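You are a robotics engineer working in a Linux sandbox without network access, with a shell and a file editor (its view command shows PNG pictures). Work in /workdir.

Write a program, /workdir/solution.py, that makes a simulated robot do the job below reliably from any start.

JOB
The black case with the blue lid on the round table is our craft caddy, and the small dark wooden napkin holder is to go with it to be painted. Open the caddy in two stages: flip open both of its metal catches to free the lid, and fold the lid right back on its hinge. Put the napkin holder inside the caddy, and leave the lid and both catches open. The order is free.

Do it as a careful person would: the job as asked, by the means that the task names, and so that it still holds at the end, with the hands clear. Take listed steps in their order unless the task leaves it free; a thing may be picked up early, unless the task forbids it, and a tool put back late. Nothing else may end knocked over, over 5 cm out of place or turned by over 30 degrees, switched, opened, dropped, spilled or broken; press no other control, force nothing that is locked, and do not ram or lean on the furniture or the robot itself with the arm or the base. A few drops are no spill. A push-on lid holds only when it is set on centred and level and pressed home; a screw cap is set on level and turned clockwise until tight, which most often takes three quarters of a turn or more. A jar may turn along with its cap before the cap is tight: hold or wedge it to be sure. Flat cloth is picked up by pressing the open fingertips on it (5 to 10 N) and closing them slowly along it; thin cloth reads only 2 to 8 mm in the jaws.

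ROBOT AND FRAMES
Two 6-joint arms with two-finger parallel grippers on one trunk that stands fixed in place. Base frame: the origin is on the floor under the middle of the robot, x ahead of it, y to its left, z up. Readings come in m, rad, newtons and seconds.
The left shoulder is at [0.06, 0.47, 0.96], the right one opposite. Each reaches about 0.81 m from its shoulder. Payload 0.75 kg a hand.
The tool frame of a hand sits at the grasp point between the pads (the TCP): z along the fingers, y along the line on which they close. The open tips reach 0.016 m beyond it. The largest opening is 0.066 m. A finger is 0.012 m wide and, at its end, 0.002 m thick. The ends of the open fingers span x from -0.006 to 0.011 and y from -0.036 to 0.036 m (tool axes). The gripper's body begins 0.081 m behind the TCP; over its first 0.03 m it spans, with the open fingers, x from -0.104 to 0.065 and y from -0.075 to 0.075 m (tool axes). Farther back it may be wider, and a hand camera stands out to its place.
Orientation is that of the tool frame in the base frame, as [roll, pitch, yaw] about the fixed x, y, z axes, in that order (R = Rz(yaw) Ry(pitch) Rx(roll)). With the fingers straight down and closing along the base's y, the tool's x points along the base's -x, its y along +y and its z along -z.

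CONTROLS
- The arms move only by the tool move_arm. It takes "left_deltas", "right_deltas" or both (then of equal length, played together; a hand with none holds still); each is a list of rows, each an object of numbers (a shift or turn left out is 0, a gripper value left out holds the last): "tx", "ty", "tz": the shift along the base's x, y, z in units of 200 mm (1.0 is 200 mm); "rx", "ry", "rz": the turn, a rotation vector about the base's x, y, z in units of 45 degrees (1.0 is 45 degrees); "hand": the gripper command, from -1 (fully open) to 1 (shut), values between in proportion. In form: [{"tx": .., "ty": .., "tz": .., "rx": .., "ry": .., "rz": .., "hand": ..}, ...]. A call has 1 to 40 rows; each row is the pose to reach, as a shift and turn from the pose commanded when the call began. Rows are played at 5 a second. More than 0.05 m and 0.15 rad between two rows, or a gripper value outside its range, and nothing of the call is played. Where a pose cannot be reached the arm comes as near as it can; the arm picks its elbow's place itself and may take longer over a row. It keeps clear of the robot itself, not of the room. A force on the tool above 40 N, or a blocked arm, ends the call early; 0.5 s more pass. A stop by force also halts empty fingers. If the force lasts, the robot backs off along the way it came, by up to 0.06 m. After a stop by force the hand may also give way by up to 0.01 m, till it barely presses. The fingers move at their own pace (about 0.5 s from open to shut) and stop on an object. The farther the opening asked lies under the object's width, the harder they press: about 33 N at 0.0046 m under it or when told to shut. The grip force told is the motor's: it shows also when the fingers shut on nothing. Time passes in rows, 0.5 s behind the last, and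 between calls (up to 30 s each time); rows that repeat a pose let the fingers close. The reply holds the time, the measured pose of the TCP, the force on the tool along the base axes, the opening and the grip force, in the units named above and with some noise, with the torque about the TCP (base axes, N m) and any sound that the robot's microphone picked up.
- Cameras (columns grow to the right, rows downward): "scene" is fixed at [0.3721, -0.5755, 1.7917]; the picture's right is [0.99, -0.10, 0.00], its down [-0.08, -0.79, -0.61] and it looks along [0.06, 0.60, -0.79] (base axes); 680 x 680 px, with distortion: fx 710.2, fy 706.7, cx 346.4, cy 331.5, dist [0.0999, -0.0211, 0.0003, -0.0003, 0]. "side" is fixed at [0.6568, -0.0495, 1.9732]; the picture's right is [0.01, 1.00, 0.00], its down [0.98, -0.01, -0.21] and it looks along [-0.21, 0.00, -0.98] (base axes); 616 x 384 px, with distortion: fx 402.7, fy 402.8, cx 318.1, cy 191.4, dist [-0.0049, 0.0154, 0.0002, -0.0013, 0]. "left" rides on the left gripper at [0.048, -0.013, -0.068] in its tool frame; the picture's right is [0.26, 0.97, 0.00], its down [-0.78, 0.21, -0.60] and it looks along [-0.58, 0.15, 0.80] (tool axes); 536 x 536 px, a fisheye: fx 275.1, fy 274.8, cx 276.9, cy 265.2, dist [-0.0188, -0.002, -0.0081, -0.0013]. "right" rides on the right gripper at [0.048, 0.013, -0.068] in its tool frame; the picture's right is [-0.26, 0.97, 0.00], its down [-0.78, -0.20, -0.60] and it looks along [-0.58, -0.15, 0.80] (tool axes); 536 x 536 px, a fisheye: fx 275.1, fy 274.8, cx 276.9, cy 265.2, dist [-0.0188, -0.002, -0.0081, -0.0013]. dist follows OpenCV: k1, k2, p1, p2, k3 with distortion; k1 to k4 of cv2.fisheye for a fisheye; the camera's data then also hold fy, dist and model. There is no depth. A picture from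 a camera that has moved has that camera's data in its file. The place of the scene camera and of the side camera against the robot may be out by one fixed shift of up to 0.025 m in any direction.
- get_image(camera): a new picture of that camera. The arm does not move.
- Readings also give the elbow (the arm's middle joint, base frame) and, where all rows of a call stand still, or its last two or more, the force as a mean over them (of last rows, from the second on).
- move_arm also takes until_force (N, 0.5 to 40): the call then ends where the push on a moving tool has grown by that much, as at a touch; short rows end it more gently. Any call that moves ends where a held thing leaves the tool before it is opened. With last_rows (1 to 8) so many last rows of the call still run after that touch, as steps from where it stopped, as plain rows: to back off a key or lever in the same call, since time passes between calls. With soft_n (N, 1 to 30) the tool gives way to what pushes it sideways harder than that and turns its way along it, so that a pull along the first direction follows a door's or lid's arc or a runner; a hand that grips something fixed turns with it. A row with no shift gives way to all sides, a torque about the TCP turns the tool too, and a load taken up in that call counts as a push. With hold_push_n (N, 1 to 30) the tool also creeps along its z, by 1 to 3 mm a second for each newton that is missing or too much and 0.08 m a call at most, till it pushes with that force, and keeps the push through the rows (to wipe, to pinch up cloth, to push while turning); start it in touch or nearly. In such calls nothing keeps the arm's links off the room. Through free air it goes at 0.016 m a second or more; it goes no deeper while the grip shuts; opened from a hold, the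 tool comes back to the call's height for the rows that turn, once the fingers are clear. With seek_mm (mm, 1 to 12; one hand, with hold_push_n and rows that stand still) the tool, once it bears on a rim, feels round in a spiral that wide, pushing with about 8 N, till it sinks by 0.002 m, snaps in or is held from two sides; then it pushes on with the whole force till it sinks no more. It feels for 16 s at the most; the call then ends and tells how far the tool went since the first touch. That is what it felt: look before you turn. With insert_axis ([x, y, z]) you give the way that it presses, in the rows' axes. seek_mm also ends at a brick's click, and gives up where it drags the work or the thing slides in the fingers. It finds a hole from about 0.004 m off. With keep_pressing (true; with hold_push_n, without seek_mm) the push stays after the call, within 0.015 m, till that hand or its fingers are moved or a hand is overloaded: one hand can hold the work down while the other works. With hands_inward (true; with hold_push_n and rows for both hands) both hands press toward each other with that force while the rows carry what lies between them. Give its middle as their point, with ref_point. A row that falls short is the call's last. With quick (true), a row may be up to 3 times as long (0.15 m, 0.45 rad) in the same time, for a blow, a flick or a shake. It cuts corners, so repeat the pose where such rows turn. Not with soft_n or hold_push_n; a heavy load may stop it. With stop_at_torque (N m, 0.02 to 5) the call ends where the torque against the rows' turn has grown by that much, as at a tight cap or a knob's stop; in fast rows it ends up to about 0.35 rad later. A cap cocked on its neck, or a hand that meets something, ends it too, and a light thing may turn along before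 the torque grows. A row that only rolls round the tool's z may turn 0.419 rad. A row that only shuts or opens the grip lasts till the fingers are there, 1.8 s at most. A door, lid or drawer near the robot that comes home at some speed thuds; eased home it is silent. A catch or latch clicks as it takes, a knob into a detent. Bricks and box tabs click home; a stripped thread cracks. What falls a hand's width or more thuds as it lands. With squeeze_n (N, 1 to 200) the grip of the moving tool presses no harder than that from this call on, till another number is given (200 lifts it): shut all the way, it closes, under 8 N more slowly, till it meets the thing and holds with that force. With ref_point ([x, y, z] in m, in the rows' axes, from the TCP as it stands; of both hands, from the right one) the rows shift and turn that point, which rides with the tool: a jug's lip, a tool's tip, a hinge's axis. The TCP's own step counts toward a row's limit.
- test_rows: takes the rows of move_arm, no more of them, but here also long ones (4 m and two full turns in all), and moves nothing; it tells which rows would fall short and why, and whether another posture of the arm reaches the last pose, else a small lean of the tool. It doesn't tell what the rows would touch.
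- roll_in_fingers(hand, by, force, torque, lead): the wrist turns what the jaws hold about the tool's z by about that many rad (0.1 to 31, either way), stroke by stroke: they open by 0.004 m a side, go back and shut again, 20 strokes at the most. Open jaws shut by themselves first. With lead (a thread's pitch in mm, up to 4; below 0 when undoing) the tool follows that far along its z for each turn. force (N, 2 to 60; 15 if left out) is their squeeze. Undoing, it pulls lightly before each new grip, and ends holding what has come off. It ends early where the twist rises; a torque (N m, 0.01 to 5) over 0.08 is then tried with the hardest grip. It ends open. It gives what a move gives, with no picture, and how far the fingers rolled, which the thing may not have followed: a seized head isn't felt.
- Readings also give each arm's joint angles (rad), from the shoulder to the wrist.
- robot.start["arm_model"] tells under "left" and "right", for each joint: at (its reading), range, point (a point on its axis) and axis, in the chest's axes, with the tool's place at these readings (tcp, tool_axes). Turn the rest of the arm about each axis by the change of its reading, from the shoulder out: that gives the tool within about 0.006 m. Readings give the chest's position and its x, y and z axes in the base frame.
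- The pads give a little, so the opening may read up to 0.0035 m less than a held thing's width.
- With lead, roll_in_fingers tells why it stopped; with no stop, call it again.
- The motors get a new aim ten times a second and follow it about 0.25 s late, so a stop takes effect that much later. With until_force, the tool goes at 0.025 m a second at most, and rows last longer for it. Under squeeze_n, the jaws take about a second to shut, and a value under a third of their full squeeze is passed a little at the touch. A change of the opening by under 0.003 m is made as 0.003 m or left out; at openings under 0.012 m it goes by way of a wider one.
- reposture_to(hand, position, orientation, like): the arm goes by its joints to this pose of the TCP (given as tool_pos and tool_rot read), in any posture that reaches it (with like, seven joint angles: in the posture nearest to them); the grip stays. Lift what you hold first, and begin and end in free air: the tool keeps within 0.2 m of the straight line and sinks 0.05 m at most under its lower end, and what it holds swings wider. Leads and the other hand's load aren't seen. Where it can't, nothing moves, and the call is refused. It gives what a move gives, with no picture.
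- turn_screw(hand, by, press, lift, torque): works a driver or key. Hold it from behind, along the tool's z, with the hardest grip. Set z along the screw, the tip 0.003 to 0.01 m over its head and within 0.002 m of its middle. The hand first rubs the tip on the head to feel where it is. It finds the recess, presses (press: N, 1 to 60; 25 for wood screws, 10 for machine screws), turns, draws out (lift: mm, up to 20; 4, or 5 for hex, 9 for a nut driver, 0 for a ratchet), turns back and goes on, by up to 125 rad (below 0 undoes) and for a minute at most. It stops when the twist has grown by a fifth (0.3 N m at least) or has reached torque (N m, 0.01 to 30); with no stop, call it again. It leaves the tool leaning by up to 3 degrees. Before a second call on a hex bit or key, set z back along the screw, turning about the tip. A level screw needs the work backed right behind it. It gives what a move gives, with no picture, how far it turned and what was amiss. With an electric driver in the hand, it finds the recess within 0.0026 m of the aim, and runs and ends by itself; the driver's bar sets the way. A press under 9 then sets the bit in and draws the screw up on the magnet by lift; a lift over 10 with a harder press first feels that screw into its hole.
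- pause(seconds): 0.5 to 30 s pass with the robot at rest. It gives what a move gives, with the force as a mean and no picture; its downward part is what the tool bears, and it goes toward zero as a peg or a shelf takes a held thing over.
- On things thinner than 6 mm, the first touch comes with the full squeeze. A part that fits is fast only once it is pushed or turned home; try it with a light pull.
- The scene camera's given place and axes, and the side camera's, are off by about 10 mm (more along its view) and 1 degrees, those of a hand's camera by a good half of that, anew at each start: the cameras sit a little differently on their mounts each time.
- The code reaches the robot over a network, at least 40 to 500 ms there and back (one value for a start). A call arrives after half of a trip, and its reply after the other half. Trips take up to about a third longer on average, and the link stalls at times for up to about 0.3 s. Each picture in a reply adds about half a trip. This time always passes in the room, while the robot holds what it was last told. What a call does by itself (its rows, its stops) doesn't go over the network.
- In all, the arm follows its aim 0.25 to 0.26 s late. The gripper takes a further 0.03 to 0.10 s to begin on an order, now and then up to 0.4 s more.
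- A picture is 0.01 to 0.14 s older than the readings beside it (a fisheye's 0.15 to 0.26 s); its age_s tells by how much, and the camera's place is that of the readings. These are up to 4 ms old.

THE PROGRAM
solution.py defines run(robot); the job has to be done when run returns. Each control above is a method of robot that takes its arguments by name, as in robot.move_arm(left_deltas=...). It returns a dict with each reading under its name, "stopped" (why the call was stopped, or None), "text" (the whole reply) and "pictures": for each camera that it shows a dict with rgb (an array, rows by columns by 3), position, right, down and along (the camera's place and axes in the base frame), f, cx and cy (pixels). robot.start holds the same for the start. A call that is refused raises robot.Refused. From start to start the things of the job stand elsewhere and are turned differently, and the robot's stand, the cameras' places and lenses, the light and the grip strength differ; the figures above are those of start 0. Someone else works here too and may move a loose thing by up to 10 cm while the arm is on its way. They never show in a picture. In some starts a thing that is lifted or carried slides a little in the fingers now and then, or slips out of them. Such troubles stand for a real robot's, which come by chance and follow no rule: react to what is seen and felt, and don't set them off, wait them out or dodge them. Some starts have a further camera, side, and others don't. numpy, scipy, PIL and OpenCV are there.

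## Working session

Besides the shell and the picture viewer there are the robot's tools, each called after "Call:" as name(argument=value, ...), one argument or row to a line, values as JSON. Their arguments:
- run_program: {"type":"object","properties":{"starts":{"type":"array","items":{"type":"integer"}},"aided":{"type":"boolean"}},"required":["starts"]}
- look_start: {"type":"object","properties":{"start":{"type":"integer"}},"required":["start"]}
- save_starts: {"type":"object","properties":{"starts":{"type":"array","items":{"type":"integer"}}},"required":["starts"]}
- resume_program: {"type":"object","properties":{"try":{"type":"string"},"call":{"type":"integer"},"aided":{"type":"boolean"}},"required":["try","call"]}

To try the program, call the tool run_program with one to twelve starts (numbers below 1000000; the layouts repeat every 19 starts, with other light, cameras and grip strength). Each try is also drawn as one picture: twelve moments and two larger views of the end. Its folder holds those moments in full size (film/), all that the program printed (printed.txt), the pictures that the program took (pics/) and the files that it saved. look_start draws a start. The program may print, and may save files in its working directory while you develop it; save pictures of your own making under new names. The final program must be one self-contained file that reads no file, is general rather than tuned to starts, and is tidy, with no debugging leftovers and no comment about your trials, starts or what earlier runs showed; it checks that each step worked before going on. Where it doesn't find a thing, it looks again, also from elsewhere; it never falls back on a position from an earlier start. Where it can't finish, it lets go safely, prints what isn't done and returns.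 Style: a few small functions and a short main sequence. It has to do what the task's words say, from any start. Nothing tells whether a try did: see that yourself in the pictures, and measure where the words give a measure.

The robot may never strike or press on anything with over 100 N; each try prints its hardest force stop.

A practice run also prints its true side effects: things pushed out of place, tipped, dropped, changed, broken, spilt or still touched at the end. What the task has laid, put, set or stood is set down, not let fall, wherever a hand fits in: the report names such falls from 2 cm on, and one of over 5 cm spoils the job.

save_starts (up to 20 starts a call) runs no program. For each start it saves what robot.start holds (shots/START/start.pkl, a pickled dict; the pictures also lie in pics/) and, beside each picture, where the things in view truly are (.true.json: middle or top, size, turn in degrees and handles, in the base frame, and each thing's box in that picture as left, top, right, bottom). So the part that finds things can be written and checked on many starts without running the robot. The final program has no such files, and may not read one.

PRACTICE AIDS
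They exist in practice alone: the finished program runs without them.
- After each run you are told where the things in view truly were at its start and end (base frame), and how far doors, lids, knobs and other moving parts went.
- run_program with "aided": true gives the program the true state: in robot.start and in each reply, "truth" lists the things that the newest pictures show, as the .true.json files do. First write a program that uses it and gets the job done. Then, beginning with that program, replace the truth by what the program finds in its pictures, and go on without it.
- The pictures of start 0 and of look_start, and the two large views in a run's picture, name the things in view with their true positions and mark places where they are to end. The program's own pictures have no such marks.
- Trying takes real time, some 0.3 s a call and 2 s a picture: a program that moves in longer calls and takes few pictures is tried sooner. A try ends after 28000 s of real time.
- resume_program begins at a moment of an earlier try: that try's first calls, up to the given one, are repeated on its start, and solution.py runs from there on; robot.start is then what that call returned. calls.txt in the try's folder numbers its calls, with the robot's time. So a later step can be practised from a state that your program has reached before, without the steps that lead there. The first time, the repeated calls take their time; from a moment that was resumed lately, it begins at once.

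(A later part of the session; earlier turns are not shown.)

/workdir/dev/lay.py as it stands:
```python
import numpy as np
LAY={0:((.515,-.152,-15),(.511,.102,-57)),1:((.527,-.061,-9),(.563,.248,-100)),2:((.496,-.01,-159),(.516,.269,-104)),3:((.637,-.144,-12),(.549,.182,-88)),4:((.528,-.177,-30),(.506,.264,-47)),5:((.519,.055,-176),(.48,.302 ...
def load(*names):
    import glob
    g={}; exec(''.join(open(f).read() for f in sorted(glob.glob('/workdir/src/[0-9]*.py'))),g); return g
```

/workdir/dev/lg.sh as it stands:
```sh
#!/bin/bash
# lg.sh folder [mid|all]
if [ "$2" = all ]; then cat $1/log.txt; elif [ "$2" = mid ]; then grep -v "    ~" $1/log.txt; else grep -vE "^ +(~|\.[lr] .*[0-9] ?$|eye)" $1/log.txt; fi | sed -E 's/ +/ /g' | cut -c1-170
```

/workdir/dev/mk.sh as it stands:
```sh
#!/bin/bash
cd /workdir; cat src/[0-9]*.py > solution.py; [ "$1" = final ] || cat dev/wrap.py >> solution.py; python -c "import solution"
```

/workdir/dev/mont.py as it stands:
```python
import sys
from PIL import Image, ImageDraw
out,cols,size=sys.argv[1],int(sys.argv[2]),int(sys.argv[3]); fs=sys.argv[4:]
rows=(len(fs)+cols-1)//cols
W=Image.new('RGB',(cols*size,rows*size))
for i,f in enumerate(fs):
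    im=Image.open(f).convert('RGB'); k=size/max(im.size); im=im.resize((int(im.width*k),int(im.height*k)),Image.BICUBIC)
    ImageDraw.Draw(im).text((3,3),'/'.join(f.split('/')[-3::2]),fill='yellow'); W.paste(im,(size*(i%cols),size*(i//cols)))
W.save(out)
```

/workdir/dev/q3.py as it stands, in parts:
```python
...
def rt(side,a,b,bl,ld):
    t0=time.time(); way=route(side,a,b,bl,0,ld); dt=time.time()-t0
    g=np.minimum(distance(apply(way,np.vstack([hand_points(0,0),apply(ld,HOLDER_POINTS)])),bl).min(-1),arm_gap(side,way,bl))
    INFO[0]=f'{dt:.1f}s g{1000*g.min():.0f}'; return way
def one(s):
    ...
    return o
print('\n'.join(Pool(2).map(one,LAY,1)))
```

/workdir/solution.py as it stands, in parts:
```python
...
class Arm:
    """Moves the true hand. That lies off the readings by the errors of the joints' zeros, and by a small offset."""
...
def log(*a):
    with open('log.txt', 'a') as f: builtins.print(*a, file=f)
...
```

```bash
cd /workdir/dev && sed -i "s/g{1000\*g.min():.0f}'/g{1000*g.min():.0f}@{g.argmin()}'/; s/Pool(2).map(one,LAY,1)/Pool(2).map(one,[int(a) for a in __import__('sys').argv[1:]] or LAY,1)/" q3.py && ./py q3.py 2 16 13 0 15 5
```

```text
 2 5.8 l 45 1s | place3.2 n5 0.4s g-6@0 tilt8 edge121 top232 |
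16 12.0 l 45 1s take -45 at [470. 120. 890.] n3 0.4s g42@0 tilt57 edge123 top170 | place0.0 n3 0.2s g15@0 tilt2 edge173 top191 |
13 0.7 l -45 0s | place0.1 n5 0.7s g20@4 tilt0 edge19 top206 |
 0 13.3 l 45 1s take -45 at [ 350. -120. 1000.] n5 1.0s g22@31 tilt40 edge42 top439 | place0.0 n3 0.6s g31@35 tilt51 edge82 top283 |
15 11.6 l -45 1s take 45 at [430.  60. 890.] n1 0.2s g33@0 tilt1 edge123 top60 | place2.7 n2 0.2s g23@1 tilt1 edge155 top224 |
 5 3.2 l 15 0s | place1.8 n3 0.2s g22@0 tilt0 edge93 top183 |
```

```bash
cd /workdir/dev && cat > drop.py <<'E'

# ======== DEV: let the holder fall once on the way
import random
_D = {'left': None, 'done': False}
_play = Arm.play
def _play_drop(arm, aims, openings):
    if arm.load is not None and not _D['done'] and len(aims) > 8:
        if _D['left'] is None: _D['left'] = random.randint(4, 50)
        k = _D['left']
        if k < len(aims):
            _D['done'] = True
            log('  DROP at', 1000 * (aims[k] @ arm.load)[:3, 3], (aims[k] @ arm.load)[2, :3])
            load, arm.load = arm.load, None
            n = min(len(aims), k + 3)
            _play(arm, list(aims[:n]) + [aims[n - 1]], list(openings[:k]) + [0.016] * (n + 1 - k))
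            arm.load = load
            return _play(arm, [arm.aim] * 3, [0] * 3)
        _D['left'] -= len(aims)
    return _play(arm, aims, openings)
Arm.play = _play_drop
E
./mk.sh && cat drop.py >> ../solution.py
```

```text
(no output)
```

Call:
run_program(
  starts=[65,66,67,68,69,70,71,72],
  aided=true,
)

```text
start 65: the program ran to its end; ended at 391 s after 160 calls; force stops 1, the hardest at 43 N; side effects: napkin holder on the floor; picture: runs/029_start65/film.png
truly, at the start (base frame, m): left catch of the tool box middle [0.588, 0.008, 0.987], turned to -0.0 degrees (shut 0.0, open 95.0); right catch of the tool box middle [0.492, -0.195, 0.987], turned to -0.0 degrees (shut 0.0, open 95.0); tool box lid middle [0.64, -0.141, 0.997], turned to -0.0 degrees (shut 0.0, open 105.0); napkin holder middle [0.617, 0.196, 0.867], turned -10.0 degrees; tool box middle [0.641, -0.141, 0.891], turned -115.0 degrees; blue reel of thread middle [0.55, -0.471, 0.85], turned 90.0 degrees
truly, at the end (base frame, m): left catch of the tool box middle [0.512, 0.021, 0.93], turned to 95.0 degrees (shut 0.0, open 95.0); right catch of the tool box middle [0.417, -0.182, 0.932], turned to 93.6 degrees (shut 0.0, open 95.0); tool box lid middle [0.772, -0.224, 1.047], turned to 105.0 degrees (shut 0.0, open 105.0); napkin holder middle [-0.055, 0.324, 0.037], turned -132.0 degrees; tool box middle [0.613, -0.15, 0.891], turned -115.0 degrees
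truly, parts that move: left catch of the tool box turns from 0 (shut) to 95 (open) degrees: -0 at the start, -0 to 95 on the way, 95 at the end; right catch of the tool box turns from 0 (shut) to 95 (open) degrees: -0 at the start, -0 to 95 on the way, 93.6 at the end; tool box lid turns from 0 (shut) to 105 (open) degrees: -0 at the start, -0 to 105 on the way, 105 at the end
Setback: the napkin holder slipped out of the fingers.
Setback: the napkin holder is out of reach.
Setback: the napkin holder is out of reach.
Setback: the napkin holder is out of reach.
Setback: the napkin holder is out of reach.
Setback: the napkin holder is out of reach.
Setback: the napkin holder is out of reach.
Setback: the napkin holder is out of reach.
Not done: the napkin holder is not in the caddy.

start 66: the program ran to its end; ended at 273 s after 140 calls; force stops 0; side effects: tool box was pushed out of place; tool box is still touched; picture: runs/029_start66/film.png
truly, at the start (base frame, m): left catch of the tool box middle [0.641, -0.207, 0.987], turned to 0.0 degrees (shut 0.0, open 95.0); right catch of the tool box middle [0.424, -0.151, 0.987], turned to 0.0 degrees (shut 0.0, open 95.0); tool box lid middle [0.505, -0.286, 0.997], turned to -0.0 degrees (shut 0.0, open 105.0); napkin holder middle [0.528, 0.26, 0.867], turned -69.0 degrees; tool box middle [0.505, -0.287, 0.891], turned 166.0 degrees; blue reel of thread middle [0.546, -0.5, 0.85], turned 90.0 degrees; table window left curtain middle [0.603, 0.716, 1.288], slid to 0.0 (shut 0.0, open 0.2)
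truly, at the end (base frame, m): left catch of the tool box middle [0.173, -0.253, 0.933], turned to 95.0 degrees (shut 0.0, open 95.0); right catch of the tool box middle [0.362, -0.373, 0.957], turned to 66.4 degrees (shut 0.0, open 95.0); tool box lid middle [0.357, -0.179, 0.998], turned to -0.0 degrees (shut 0.0, open 105.0); napkin holder middle [0.528, 0.26, 0.867], turned -69.0 degrees; tool box middle [0.357, -0.178, 0.893], turned -34.0 degrees
truly, parts that move: left catch of the tool box turns from 0 (shut) to 95 (open) degrees: 0 at the start, 0 to 95 on the way, 95 at the end; right catch of the tool box turns from 0 (shut) to 95 (open) degrees: 0 at the start, 0 to 66.4 on the way, 66.4 at the end; tool box lid turns from 0 (shut) to 105 (open) degrees: -0 at the start, -0 to -0 on the way, -0 at the end; table window left curtain slides from 0 (shut) to 200 (open) mm: 0 at the start, 0 to 0 on the way, 0 at the end
Setback: the caddy is not to be seen.
Setback: the caddy is not to be seen.
Setback: a catch isn't right open.
Setback: a catch isn't right open.
Setback: a catch isn't right open.
Setback: a catch isn't right open.
Setback: a catch isn't right open.
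Not done: a catch, the lid and the napkin holder.

start 67: the program ran to its end; ended at 763 s after 217 calls; force stops 0; side effects: none; picture: runs/029_start67/film.png
truly, at the start (base frame, m): left catch of the tool box middle [0.45, -0.17, 0.987], turned to -0.0 degrees (shut 0.0, open 95.0); right catch of the tool box middle [0.674, -0.163, 0.987], turned to -0.0 degrees (shut 0.0, open 95.0); tool box lid middle [0.558, -0.056, 0.997], turned to -0.0 degrees (shut 0.0, open 105.0); napkin holder middle [0.529, 0.391, 0.867], turned -44.0 degrees; tool box middle [0.558, -0.055, 0.891], turned 2.0 degrees; blue reel of thread middle [0.468, -0.3, 0.85], turned 90.0 degrees
truly, at the end (base frame, m): left catch of the tool box middle [0.432, -0.242, 0.93], turned to 95.0 degrees (shut 0.0, open 95.0); right catch of the tool box middle [0.655, -0.232, 0.93], turned to 95.0 degrees (shut 0.0, open 95.0); tool box lid middle [0.529, 0.102, 1.047], turned to 105.0 degrees (shut 0.0, open 105.0); napkin holder middle [0.64, -0.058, 0.859], turned -60.0 degrees; tool box middle [0.537, -0.073, 0.891], turned 2.0 degrees
truly, parts that move: left catch of the tool box turns from 0 (shut) to 95 (open) degrees: -0 at the start, -0 to 95 on the way, 95 at the end; right catch of the tool box turns from 0 (shut) to 95 (open) degrees: -0 at the start, -0 to 95 on the way, 95 at the end; tool box lid turns from 0 (shut) to 105 (open) degrees: -0 at the start, -0 to 105 on the way, 105 at the end
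Setback: the napkin holder slipped out of the fingers.
Setback: the napkin holder is out of reach.
Setback: the napkin holder is out of reach.
Setback: the napkin holder is out of reach.
Setback: the napkin holder is out of reach.
Setback: the napkin holder is out of reach.
Setback: the napkin holder is out of reach.
Setback: the napkin holder is out of reach.
Not done: the napkin holder is not in the caddy.

start 68: the program ran to its end; ended at 612 s after 207 calls; force stops 0; side effects: napkin holder was dropped, not set down; napkin holder was let fall 19 cm into its place; picture: runs/029_start68/film.png
truly, at the start (base frame, m): left catch of the tool box middle [0.526, 0.053, 0.987], turned to -0.0 degrees (shut 0.0, open 95.0); right catch of the tool box middle [0.364, -0.102, 0.987], turned to -0.0 degrees (shut 0.0, open 95.0); tool box lid middle [0.521, -0.104, 0.997], turned to -0.0 degrees (shut 0.0, open 105.0); napkin holder middle [0.541, 0.234, 0.867], turned -49.0 degrees; tool box middle [0.522, -0.105, 0.891], turned -136.0 degrees; blue reel of thread middle [0.5, -0.469, 0.85], turned 90.0 degrees
truly, at the end (base frame, m): left catch of the tool box middle [0.525, 0.094, 0.93], turned to 95.0 degrees (shut 0.0, open 95.0); right catch of the tool box middle [0.339, -0.03, 0.93], turned to 95.0 degrees (shut 0.0, open 95.0); tool box lid middle [0.619, -0.25, 1.047], turned to 105.0 degrees (shut 0.0, open 105.0); napkin holder middle [0.514, -0.052, 0.871], turned -129.0 degrees; tool box middle [0.523, -0.105, 0.891], turned -146.0 degrees
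truly, parts that move: left catch of the tool box turns from 0 (shut) to 95 (open) degrees: -0 at the start, -0 to 95 on the way, 95 at the end; right catch of the tool box turns from 0 (shut) to 95 (open) degrees: -0 at the start, -0 to 95 on the way, 95 at the end; tool box lid turns from 0 (shut) to 105 (open) degrees: -0 at the start, -0 to 105 on the way, 105 at the end
Setback: the napkin holder slipped out of the fingers.
Setback: the napkin holder is out of reach.
Setback: the napkin holder is out of reach.
Setback: the napkin holder is out of reach.
Setback: the napkin holder is out of reach.
Setback: the napkin holder is out of reach.
Setback: the napkin holder is out of reach.
Setback: the napkin holder is out of reach.
Not done: the napkin holder is not in the caddy.

start 69: the program ran to its end; ended at 282 s after 140 calls; force stops 0; side effects: none; picture: runs/029_start69/film.png
truly, at the start (base frame, m): left catch of the tool box middle [0.412, 0.116, 0.987], turned to -0.0 degrees (shut 0.0, open 95.0); right catch of the tool box middle [0.369, -0.104, 0.987], turned to -0.0 degrees (shut 0.0, open 95.0); tool box lid middle [0.499, -0.016, 0.997], turned to -0.0 degrees (shut 0.0, open 105.0); napkin holder middle [0.484, 0.289, 0.867], turned 15.0 degrees; tool box middle [0.5, -0.016, 0.891], turned -101.0 degrees; blue reel of thread middle [0.461, -0.4, 0.85], turned 90.0 degrees
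truly, at the end (base frame, m): left catch of the tool box middle [0.376, 0.126, 0.93], turned to 95.0 degrees (shut 0.0, open 95.0); right catch of the tool box middle [0.332, -0.093, 0.93], turned to 95.0 degrees (shut 0.0, open 95.0); tool box lid middle [0.687, -0.05, 1.047], turned to 105.0 degrees (shut 0.0, open 105.0); napkin holder middle [0.563, 0.085, 0.871], turned -117.0 degrees; tool box middle [0.516, -0.016, 0.891], turned -101.0 degrees
truly, parts that move: left catch of the tool box turns from 0 (shut) to 95 (open) degrees: -0 at the start, -0 to 95 on the way, 95 at the end; right catch of the tool box turns from 0 (shut) to 95 (open) degrees: -0 at the start, -0 to 95 on the way, 95 at the end; tool box lid turns from 0 (shut) to 105 (open) degrees: -0 at the start, -0 to 105 on the way, 105 at the end
Setback: a catch isn't right open.
Setback: the napkin holder slipped out of the fingers.

start 70: the program ran to its end; ended at 733 s after 231 calls; force stops 0; side effects: napkin holder was dropped, not set down; napkin holder was let fall 20 cm into its place; picture: runs/029_start70/film.png
truly, at the start (base frame, m): left catch of the tool box middle [0.384, 0.051, 0.987], turned to -0.0 degrees (shut 0.0, open 95.0); right catch of the tool box middle [0.508, -0.136, 0.987], turned to -0.0 degrees (shut 0.0, open 95.0); tool box lid middle [0.538, 0.018, 0.997], turned to -0.0 degrees (shut 0.0, open 105.0); napkin holder middle [0.569, 0.329, 0.867], turned 118.0 degrees; tool box middle [0.539, 0.019, 0.891], turned -56.0 degrees; blue reel of thread middle [0.5, -0.325, 0.85], turned 90.0 degrees
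truly, at the end (base frame, m): left catch of the tool box middle [0.319, -0.016, 0.93], turned to 95.0 degrees (shut 0.0, open 95.0); right catch of the tool box middle [0.477, -0.175, 0.93], turned to 95.0 degrees (shut 0.0, open 95.0); tool box lid middle [0.638, 0.144, 1.047], turned to 105.0 degrees (shut 0.0, open 105.0); napkin holder middle [0.434, 0.073, 0.871], turned -135.0 degrees; tool box middle [0.514, 0.021, 0.891], turned -45.0 degrees
truly, parts that move: left catch of the tool box turns from 0 (shut) to 95 (open) degrees: -0 at the start, -0 to 95 on the way, 95 at the end; right catch of the tool box turns from 0 (shut) to 95 (open) degrees: -0 at the start, -0 to 95 on the way, 95 at the end; tool box lid turns from 0 (shut) to 105 (open) degrees: -0 at the start, -0 to 105 on the way, 105 at the end
Setback: the napkin holder slipped out of the fingers.
Setback: the napkin holder is out of reach.
Setback: the napkin holder is out of reach.
Setback: the napkin holder is out of reach.
Setback: the napkin holder is out of reach.
Setback: the napkin holder is out of reach.
Setback: the napkin holder is out of reach.

start 71: the program ran to its end; ended at 1252 s after 326 calls; force stops 0; side effects: napkin holder on the floor; picture: runs/029_start71/film.png
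truly, at the start (base frame, m): left catch of the tool box middle [0.395, -0.038, 0.987], turned to -0.0 degrees (shut 0.0, open 95.0); right catch of the tool box middle [0.617, -0.01, 0.987], turned to -0.0 degrees (shut 0.0, open 95.0); tool box lid middle [0.492, 0.086, 0.997], turned to -0.0 degrees (shut 0.0, open 105.0); napkin holder middle [0.573, 0.325, 0.867], turned -168.0 degrees; tool box middle [0.492, 0.087, 0.891], turned 7.0 degrees; blue reel of thread middle [0.5, -0.369, 0.85], turned 90.0 degrees
truly, at the end (base frame, m): left catch of the tool box middle [0.351, -0.071, 0.93], turned to 95.0 degrees (shut 0.0, open 95.0); right catch of the tool box middle [0.572, -0.108, 0.93], turned to 95.0 degrees (shut 0.0, open 95.0); tool box lid middle [0.516, 0.245, 1.047], turned to 105.0 degrees (shut 0.0, open 105.0); tool box middle [0.488, 0.073, 0.891], turned -9.0 degrees
truly, parts that move: left catch of the tool box turns from 0 (shut) to 95 (open) degrees: -0 at the start, -0 to 95 on the way, 95 at the end; right catch of the tool box turns from 0 (shut) to 95 (open) degrees: -0 at the start, -0 to 95 on the way, 95 at the end; tool box lid turns from 0 (shut) to 105 (open) degrees: -0 at the start, -0 to 105 on the way, 105 at the end; table window left curtain slides from 0 (shut) to 200 (open) mm: 0 at the start, 0 to 0 on the way, 0 at the end
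Setback: the napkin holder slipped out of the fingers.
Setback: the napkin holder is not to be seen.
Setback: the napkin holder is not to be seen.
Setback: the napkin holder is not to be seen.
Setback: the napkin holder is not to be seen.
Setback: the napkin holder is out of reach.
Setback: the napkin holder is not to be seen.
Setback: the napkin holder is not to be seen.
Not done: the napkin holder is not in the caddy.

start 72: the program ran to its end; ended at 269 s after 129 calls; force stops 0; side effects: none; picture: runs/029_start72/film.png
truly, at the start (base frame, m): left catch of the tool box middle [0.52, -0.121, 0.987], turned to -0.0 degrees (shut 0.0, open 95.0); right catch of the tool box middle [0.533, -0.345, 0.987], turned to -0.0 degrees (shut 0.0, open 95.0); tool box lid middle [0.637, -0.226, 0.997], turned to -0.0 degrees (shut 0.0, open 105.0); napkin holder middle [0.423, 0.143, 0.867], turned 110.0 degrees; tool box middle [0.638, -0.226, 0.891], turned -87.0 degrees; blue reel of thread middle [0.5, -0.564, 0.85], turned 90.0 degrees; table window left curtain middle [0.603, 0.716, 1.288], slid to 0.0 (shut 0.0, open 0.2)
truly, at the end (base frame, m): left catch of the tool box middle [0.475, -0.124, 0.93], turned to 95.0 degrees (shut 0.0, open 95.0); right catch of the tool box middle [0.492, -0.347, 0.93], turned to 95.0 degrees (shut 0.0, open 95.0); tool box lid middle [0.822, -0.21, 1.047], turned to 105.0 degrees (shut 0.0, open 105.0); napkin holder middle [0.635, -0.263, 0.871], turned 62.0 degrees; tool box middle [0.648, -0.223, 0.891], turned -86.0 degrees
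truly, parts that move: left catch of the tool box turns from 0 (shut) to 95 (open) degrees: -0 at the start, -0 to 95 on the way, 95 at the end; right catch of the tool box turns from 0 (shut) to 95 (open) degrees: -0 at the start, -0 to 95 on the way, 95 at the end; tool box lid turns from 0 (shut) to 105 (open) degrees: -0 at the start, -0 to 105 on the way, 105 at the end; table window left curtain slides from 0 (shut) to 200 (open) mm: 0 at the start, 0 to 0 on the way, 0 at the end
Setback: the inside of the caddy is out of reach.
Setback: the napkin holder slipped out of the fingers.
```

```bash
cd /workdir && dev/lg.sh runs/029_start66 all | grep -v -E "pick |~err" | sed -E 's/ nap.*//' | cut -c1-130 | head -64
```

```text
 eye left [-3.4 0.9 -0.3] m0.75
 eye right [-1.3 -0.5 5.1] m0.78
 ~route l legs 1 gap min 75 ends 75 75
 .l #3 n5 tip[ 379 -696 361] F[ 0 2 -7] w65.9 d0.486 
 ~renew [ 0 -1 1]
 .l #5 n9 tip[ 398 -692 456] F[ 0 -2 -6] w65.9 d0.519 
 ~route r legs 1 gap min 111 ends 148 111
 .r #6 n9 tip[100 153 317] F[-10 -2 -10] w65.9 d0.486 
 ~renew [-1 0 1]
 .r #8 n17 tip[ 27 3 318] F[-13 -5 -11] w65.9 d0.520 
 eye right [-0.9 -0.6 5.2] m0.91
 register r #9 m0.81 new[-10 -9 -1][-0.8 -1.3 -3.9] z[-0.7 -0. 0. -1.9 -1.5 1.9]
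 survey (0.512,-0.299,166) ['scene', 'side'] [array([362., 1.]), array([ 513., -468.])] TRUE 0 0 -0 too[0.505, -0.287, 0.891]166.0
 holder m0.77 (0.536,0.248,111) z0.830 TRUE 0 0 -0 too[0.505, -0.287, 0.891]166.0/0
 track m0.91 (0.512,-0.299,166) away 0 TRUE 0 0 -0 too[0.505, -0.287, 0.891]166.0/0
== slide_caddy #11
 plan the caddy's handle right cost 0.2 z [-0.41 -0. -0.91] d0.513
 ~route r legs 1 gap min 67 ends 103 67
 .r #12 n25 tip[ 30 1 256] F[4 1 6] w65.9 d0.514 
 register r #14 m0.69 new[-1 2 1][ 0.1 -1.6 -0. ] z[-0. -0.1 0.2 -2.6 -2.2 2.9]
 .r #15 n3 tip[ 11 1 217] F[2 3 6] w50.0 d0.502 
 .r #16 n5 tip[ -5 -1 183] F[0 1 6] w50.0 d0.493 
 .r #17 n2 tip[ -5 0 181] F[ 3 4 11] w50.2 d0.492 
 .r #18 n2 tip[ -5 -1 181] F[ 2 3 12] w50.2 d0.492 
 pressed 4 above -0.5 tip[ -5 -1 181] F[ 2 3 12];
 .r #19 n3 tip[ -6 -1 181] F[ 6 4 15] w21.8 d0.491 
 .r #20 n11 tip[ 63 20 181] F[18 6 0] w21.8 d0.438 
 .r #22 n4 tip[ -2 0 180] F[18 6 1] w21.8 d0.435 
 .r #23 n3 tip[ 2 -2 181] F[14 9 3] w49.8 d0.434 
 .r #24 n3 tip[ 27 -2 236] F[ 2 1 -7] w49.8 d0.456 
 track m0.81 (0.435,-0.301,165) away 76 TRUE -0 -0 -0 too[0.429, -0.289, 0.891]165.0/0
== release_catch #25 -0.112 0
 plan a catch right cost 0.9 z [-0.53 -0.16 -0.83] d0.530
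 ~route r legs 2 gap min 50 ends 50 64
 .r #26 n9 tip[ 5 -18 262] F[-11 -8 -9] w49.8 d0.484 
 .r #28 n41 tip[-88 -96 257] F[-14 -7 -7] w65.7 d0.533 
 register r #30 m0.93 new[-3 1 -1][ 0.2 -0.3 -0.2] z[ 0. -0.3 0.4 -2.6 -2.3 3.1]
 .r #31 n4 tip[-121 -76 192] F[3 2 5] w0.0 d0.508 
 .r #32 n4 tip[-123 -76 182] F[ 2 3 19] w0.0 d0.500 
 pressed 16 above -0.5 tip[-123 -76 182] F[ 2 3 19];
 .r #33 n9 tip[-121 -87 188] F[ 9 10 21] w52.7 d0.498 
 .r #34 n5 tip[-88 -96 257] F[ 2 0 -8] w54.8 d0.533 
 .r #35 n3 tip[-89 -97 257] F[9 5 7] w65.9 d0.533 
 track m0.72 (0.432,-0.306,164) away 80 TRUE 23 0 -0 too[0.426, -0.294, 0.891]164.0/0
 register r #37 m0.88 new[1 0 0][ 0.3 -0.1 -0. ] z[ 0.1 -0.3 0.6 -2.6 -2.5 3.1]
 catches [22.0, 0.0]
== fold_catch #37 -0.112
 plan a catch right cost 3.9 z [-0.59 0.11 -0.8 ] d0.583
 ~route r legs 1 gap min 57 ends 65 74
 .r #38 n37 tip[ -78 -134 257] F[-20 -18 -13] w65.9 d0.587 
 register r #40 m0.69 new[ 1 -1 0][-0. -0.2 -0.2] z[ 0.1 -0.3 0.6 -2.7 -2.5 3.2]
 .r #41 n4 tip[-112 -92 201] F[19 16 5] w0.0 d0.547 
 .r #42 n5 tip[-111 -112 179] F[-16 -14 -5] w0.0 d0.549 
 .r #43 n13 tip[-111 -124 178] F[6 6 6] w0.0 d0.558 
 .r #44 n12 tip[-112 -166 103] F[ 1 3 12] w0.0 d0.562 
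 .r #45 n9 tip[ -76 -134 255] F[ 2 1 -8] w0.0 d0.583 
 .r #46 n3 tip[ -75 -134 260] F[18 16 8] w65.9 d0.585 
 track m0.67 (0.432,-0.306,164) away 79 TRUE 95 0 -0 too[0.426, -0.294, 0.891]164.0/0
 register r #48 m0.70 new[1 0 0][-0. -0.1 -0.2] z[ 0.1 -0.3 0.6 -2.7 -2.5 3.3]
 catches [22.0, 0.0]
 track m0.71 (0.432,-0.306,164) away 79 TRUE 95 0 -0 too[0.426, -0.294, 0.891]164.0/0
== release_catch #49 0.112 0
 plan a catch right cost 0.0 z [ 0. -0.19 -0.98] d0.508
 ~route r legs 1 gap min 68 ends 81 72
```

```bash
cd /workdir && dev/lg.sh runs/029_start66 all | grep -v -E "pick |~err" | sed -E 's/ nap.*//' | cut -c1-150 | sed -n 65,105p; ls runs/029_start66/pics | head -60 | grep scene.png | tr '\n' ' '
```

```text
 .r #50 n13 tip[119 -94 260] F[14 11 8] w65.9 d0.512 
 register r #52 m0.93 new[-2 -2 0][-0.1 -0.2 -0.1] z[ 0.1 -0.5 0.8 -2.8 -2.6 3.3]
 .r #53 n4 tip[119 -78 191] F[13 12 6] w0.0 d0.455 
 .r #54 n3 tip[118 -77 179] F[ 1 2 10] w0.0 d0.447 
 .r #55 n3 tip[118 -77 178] F[ 5 3 19] w0.0 d0.445 
 pressed 16 above -1.0 tip[118 -77 178] F[ 5 3 19];
 .r #56 n9 tip[123 -81 182] F[ 5 11 31] w26.7 d0.445 
 .r #57 n5 tip[117 -93 259] F[-13 -14 -20] w54.0 d0.513 
 .r #58 n3 tip[116 -93 260] F[-12 -12 -18] w65.1 d0.514 
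 ~route r legs 2 gap min 70 ends 75 70
 .r #62 n49 tip[ 37 -36 272] F[-1 9 19] w62.4 d0.511 
 ~renew [-17 17 5]
 .r #64 n2 tip[ 15 -29 260] F[0 2 4] w65.9 d0.509 
PRINT Setback: the caddy is not to be seen.
 ~route r legs 1 gap min 70 ends 70 70
 .r #68 n13 tip[ 13 -25 250] F[ 2 0 -2] w65.9 d0.507 
 .r #69 n2 tip[ 16 -26 252] F[ 4 -1 -14] w65.9 d0.509 
 .r #70 n2 tip[ 20 -26 258] F[ 2 2 -14] w65.7 d0.509 
PRINT Setback: the caddy is not to be seen.
 ~route r legs 1 gap min 67 ends 67 70
 .r #74 n13 tip[ 11 -18 273] F[ 0 0 -7] w65.7 d0.510 
 .r #75 n2 tip[ 16 -24 263] F[1 2 6] w65.7 d0.508 
 track m0.92 (0.360,-0.191,146) away 187 TRUE 95 64 -0 too[0.357, -0.178, 0.893]-33.0/0
== release_catch #76 0.112 2
 plan a catch right cost 1.0 z [ 0.24 -0.23 -0.94] d0.558
 ~route r legs 2 gap min 63 ends 63 71
 .r #78 n49 tip[ 94 -93 261] F[-12 -13 -8] w65.7 d0.564 
 register r #80 m0.77 new[-7 -1 -4][-0.2 -0.4 -0.2] z[ 0.2 -0.6 1.1 -2.8 -2.7 3.4]
 .r #81 n4 tip[110 -80 194] F[14 17 5] w0.0 d0.518 
 .r #82 n2 tip[110 -78 192] F[-6 -7 -2] w0.0 d0.518 
 .r #83 n4 tip[112 -83 179] F[ 8 10 20] w0.0 d0.509 
 .r #84 n3 tip[112 -83 179] F[ 6 7 25] w0.0 d0.506 
 pressed 20 above -2.2 tip[112 -83 179] F[ 6 7 25];
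 .r #85 n9 tip[106 -91 187] F[14 16 30] w50.4 d0.506 
 .r #86 n5 tip[ 95 -96 260] F[-15 -17 -13] w55.2 d0.570 
 .r #87 n3 tip[ 95 -96 260] F[-15 -16 -12] w65.9 d0.571 
 track m0.79 (0.363,-0.192,147) away 183 TRUE 95 65 -0 too[0.357, -0.178, 0.893]-33.0/0
 register r #89 m0.84 new[ 1 -2 0][-0.2 -0.4 0.6] z[ 0.3 -0.7 1.1 -2.9 -2.6 3.4]
 catches [95.0, 22.0]
== fold_catch #89 0.112
 plan a catch left cost 0.7 z [-0.5 0.24 -0.83] d0.532
000_scene.png 001_scene.png 012_scene.png 013_scene.png 016_scene.png 025_scene.png 029_scene.png 034_scene.png 042_scene.png 046_scene.png 056_scene.png 058_scene.png 060_scene.png 069_scene.png 077_scene.png 
```

```bash
cd /workdir/runs/029_start66; ls pics | grep png | sed -n 18,34p | tr '\n' ' '; cd ../../dev; P=../runs/029_start66/pics; ./py mont.py /tmp/m.png 3 500 $P/047_right.png $P/056_scene.png $P/057_side.png $P/058_scene.png $P/060_scene.png $(ls $P/06[1-8]_right.png | head -1)
```

```text
046_scene.png 047_right.png 056_scene.png 057_right.png 058_scene.png 060_scene.png 061_right.png 069_scene.png 070_side.png 076_right.png 077_scene.png 078_side.png 082_right.png 083_scene.png 084_side.png 087_right.png 091_scene.png Traceback (most recent call last):
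  File "/workdir/dev/mont.py", line 7, in <module>
    im=Image.open(f).convert('RGB'); k=size/max(im.size); im=im.resize((int(im.width*k),int(im.height*k)),Image.BICUBIC)
       ~~~~~~~~~~^^^
    fp = builtins.open(filename, "rb")
FileNotFoundError: [Errno 2] No such file or directory: '../runs/029_start66/pics/057_side.png'
```

```bash
cd /workdir/dev; P=../runs/029_start66/pics; ./py mont.py /tmp/m.png 3 520 $P/060_scene.png $P/069_scene.png $P/070_side.png $P/061_right.png $P/076_right.png $P/077_scene.png
```

```text
(no output)
```

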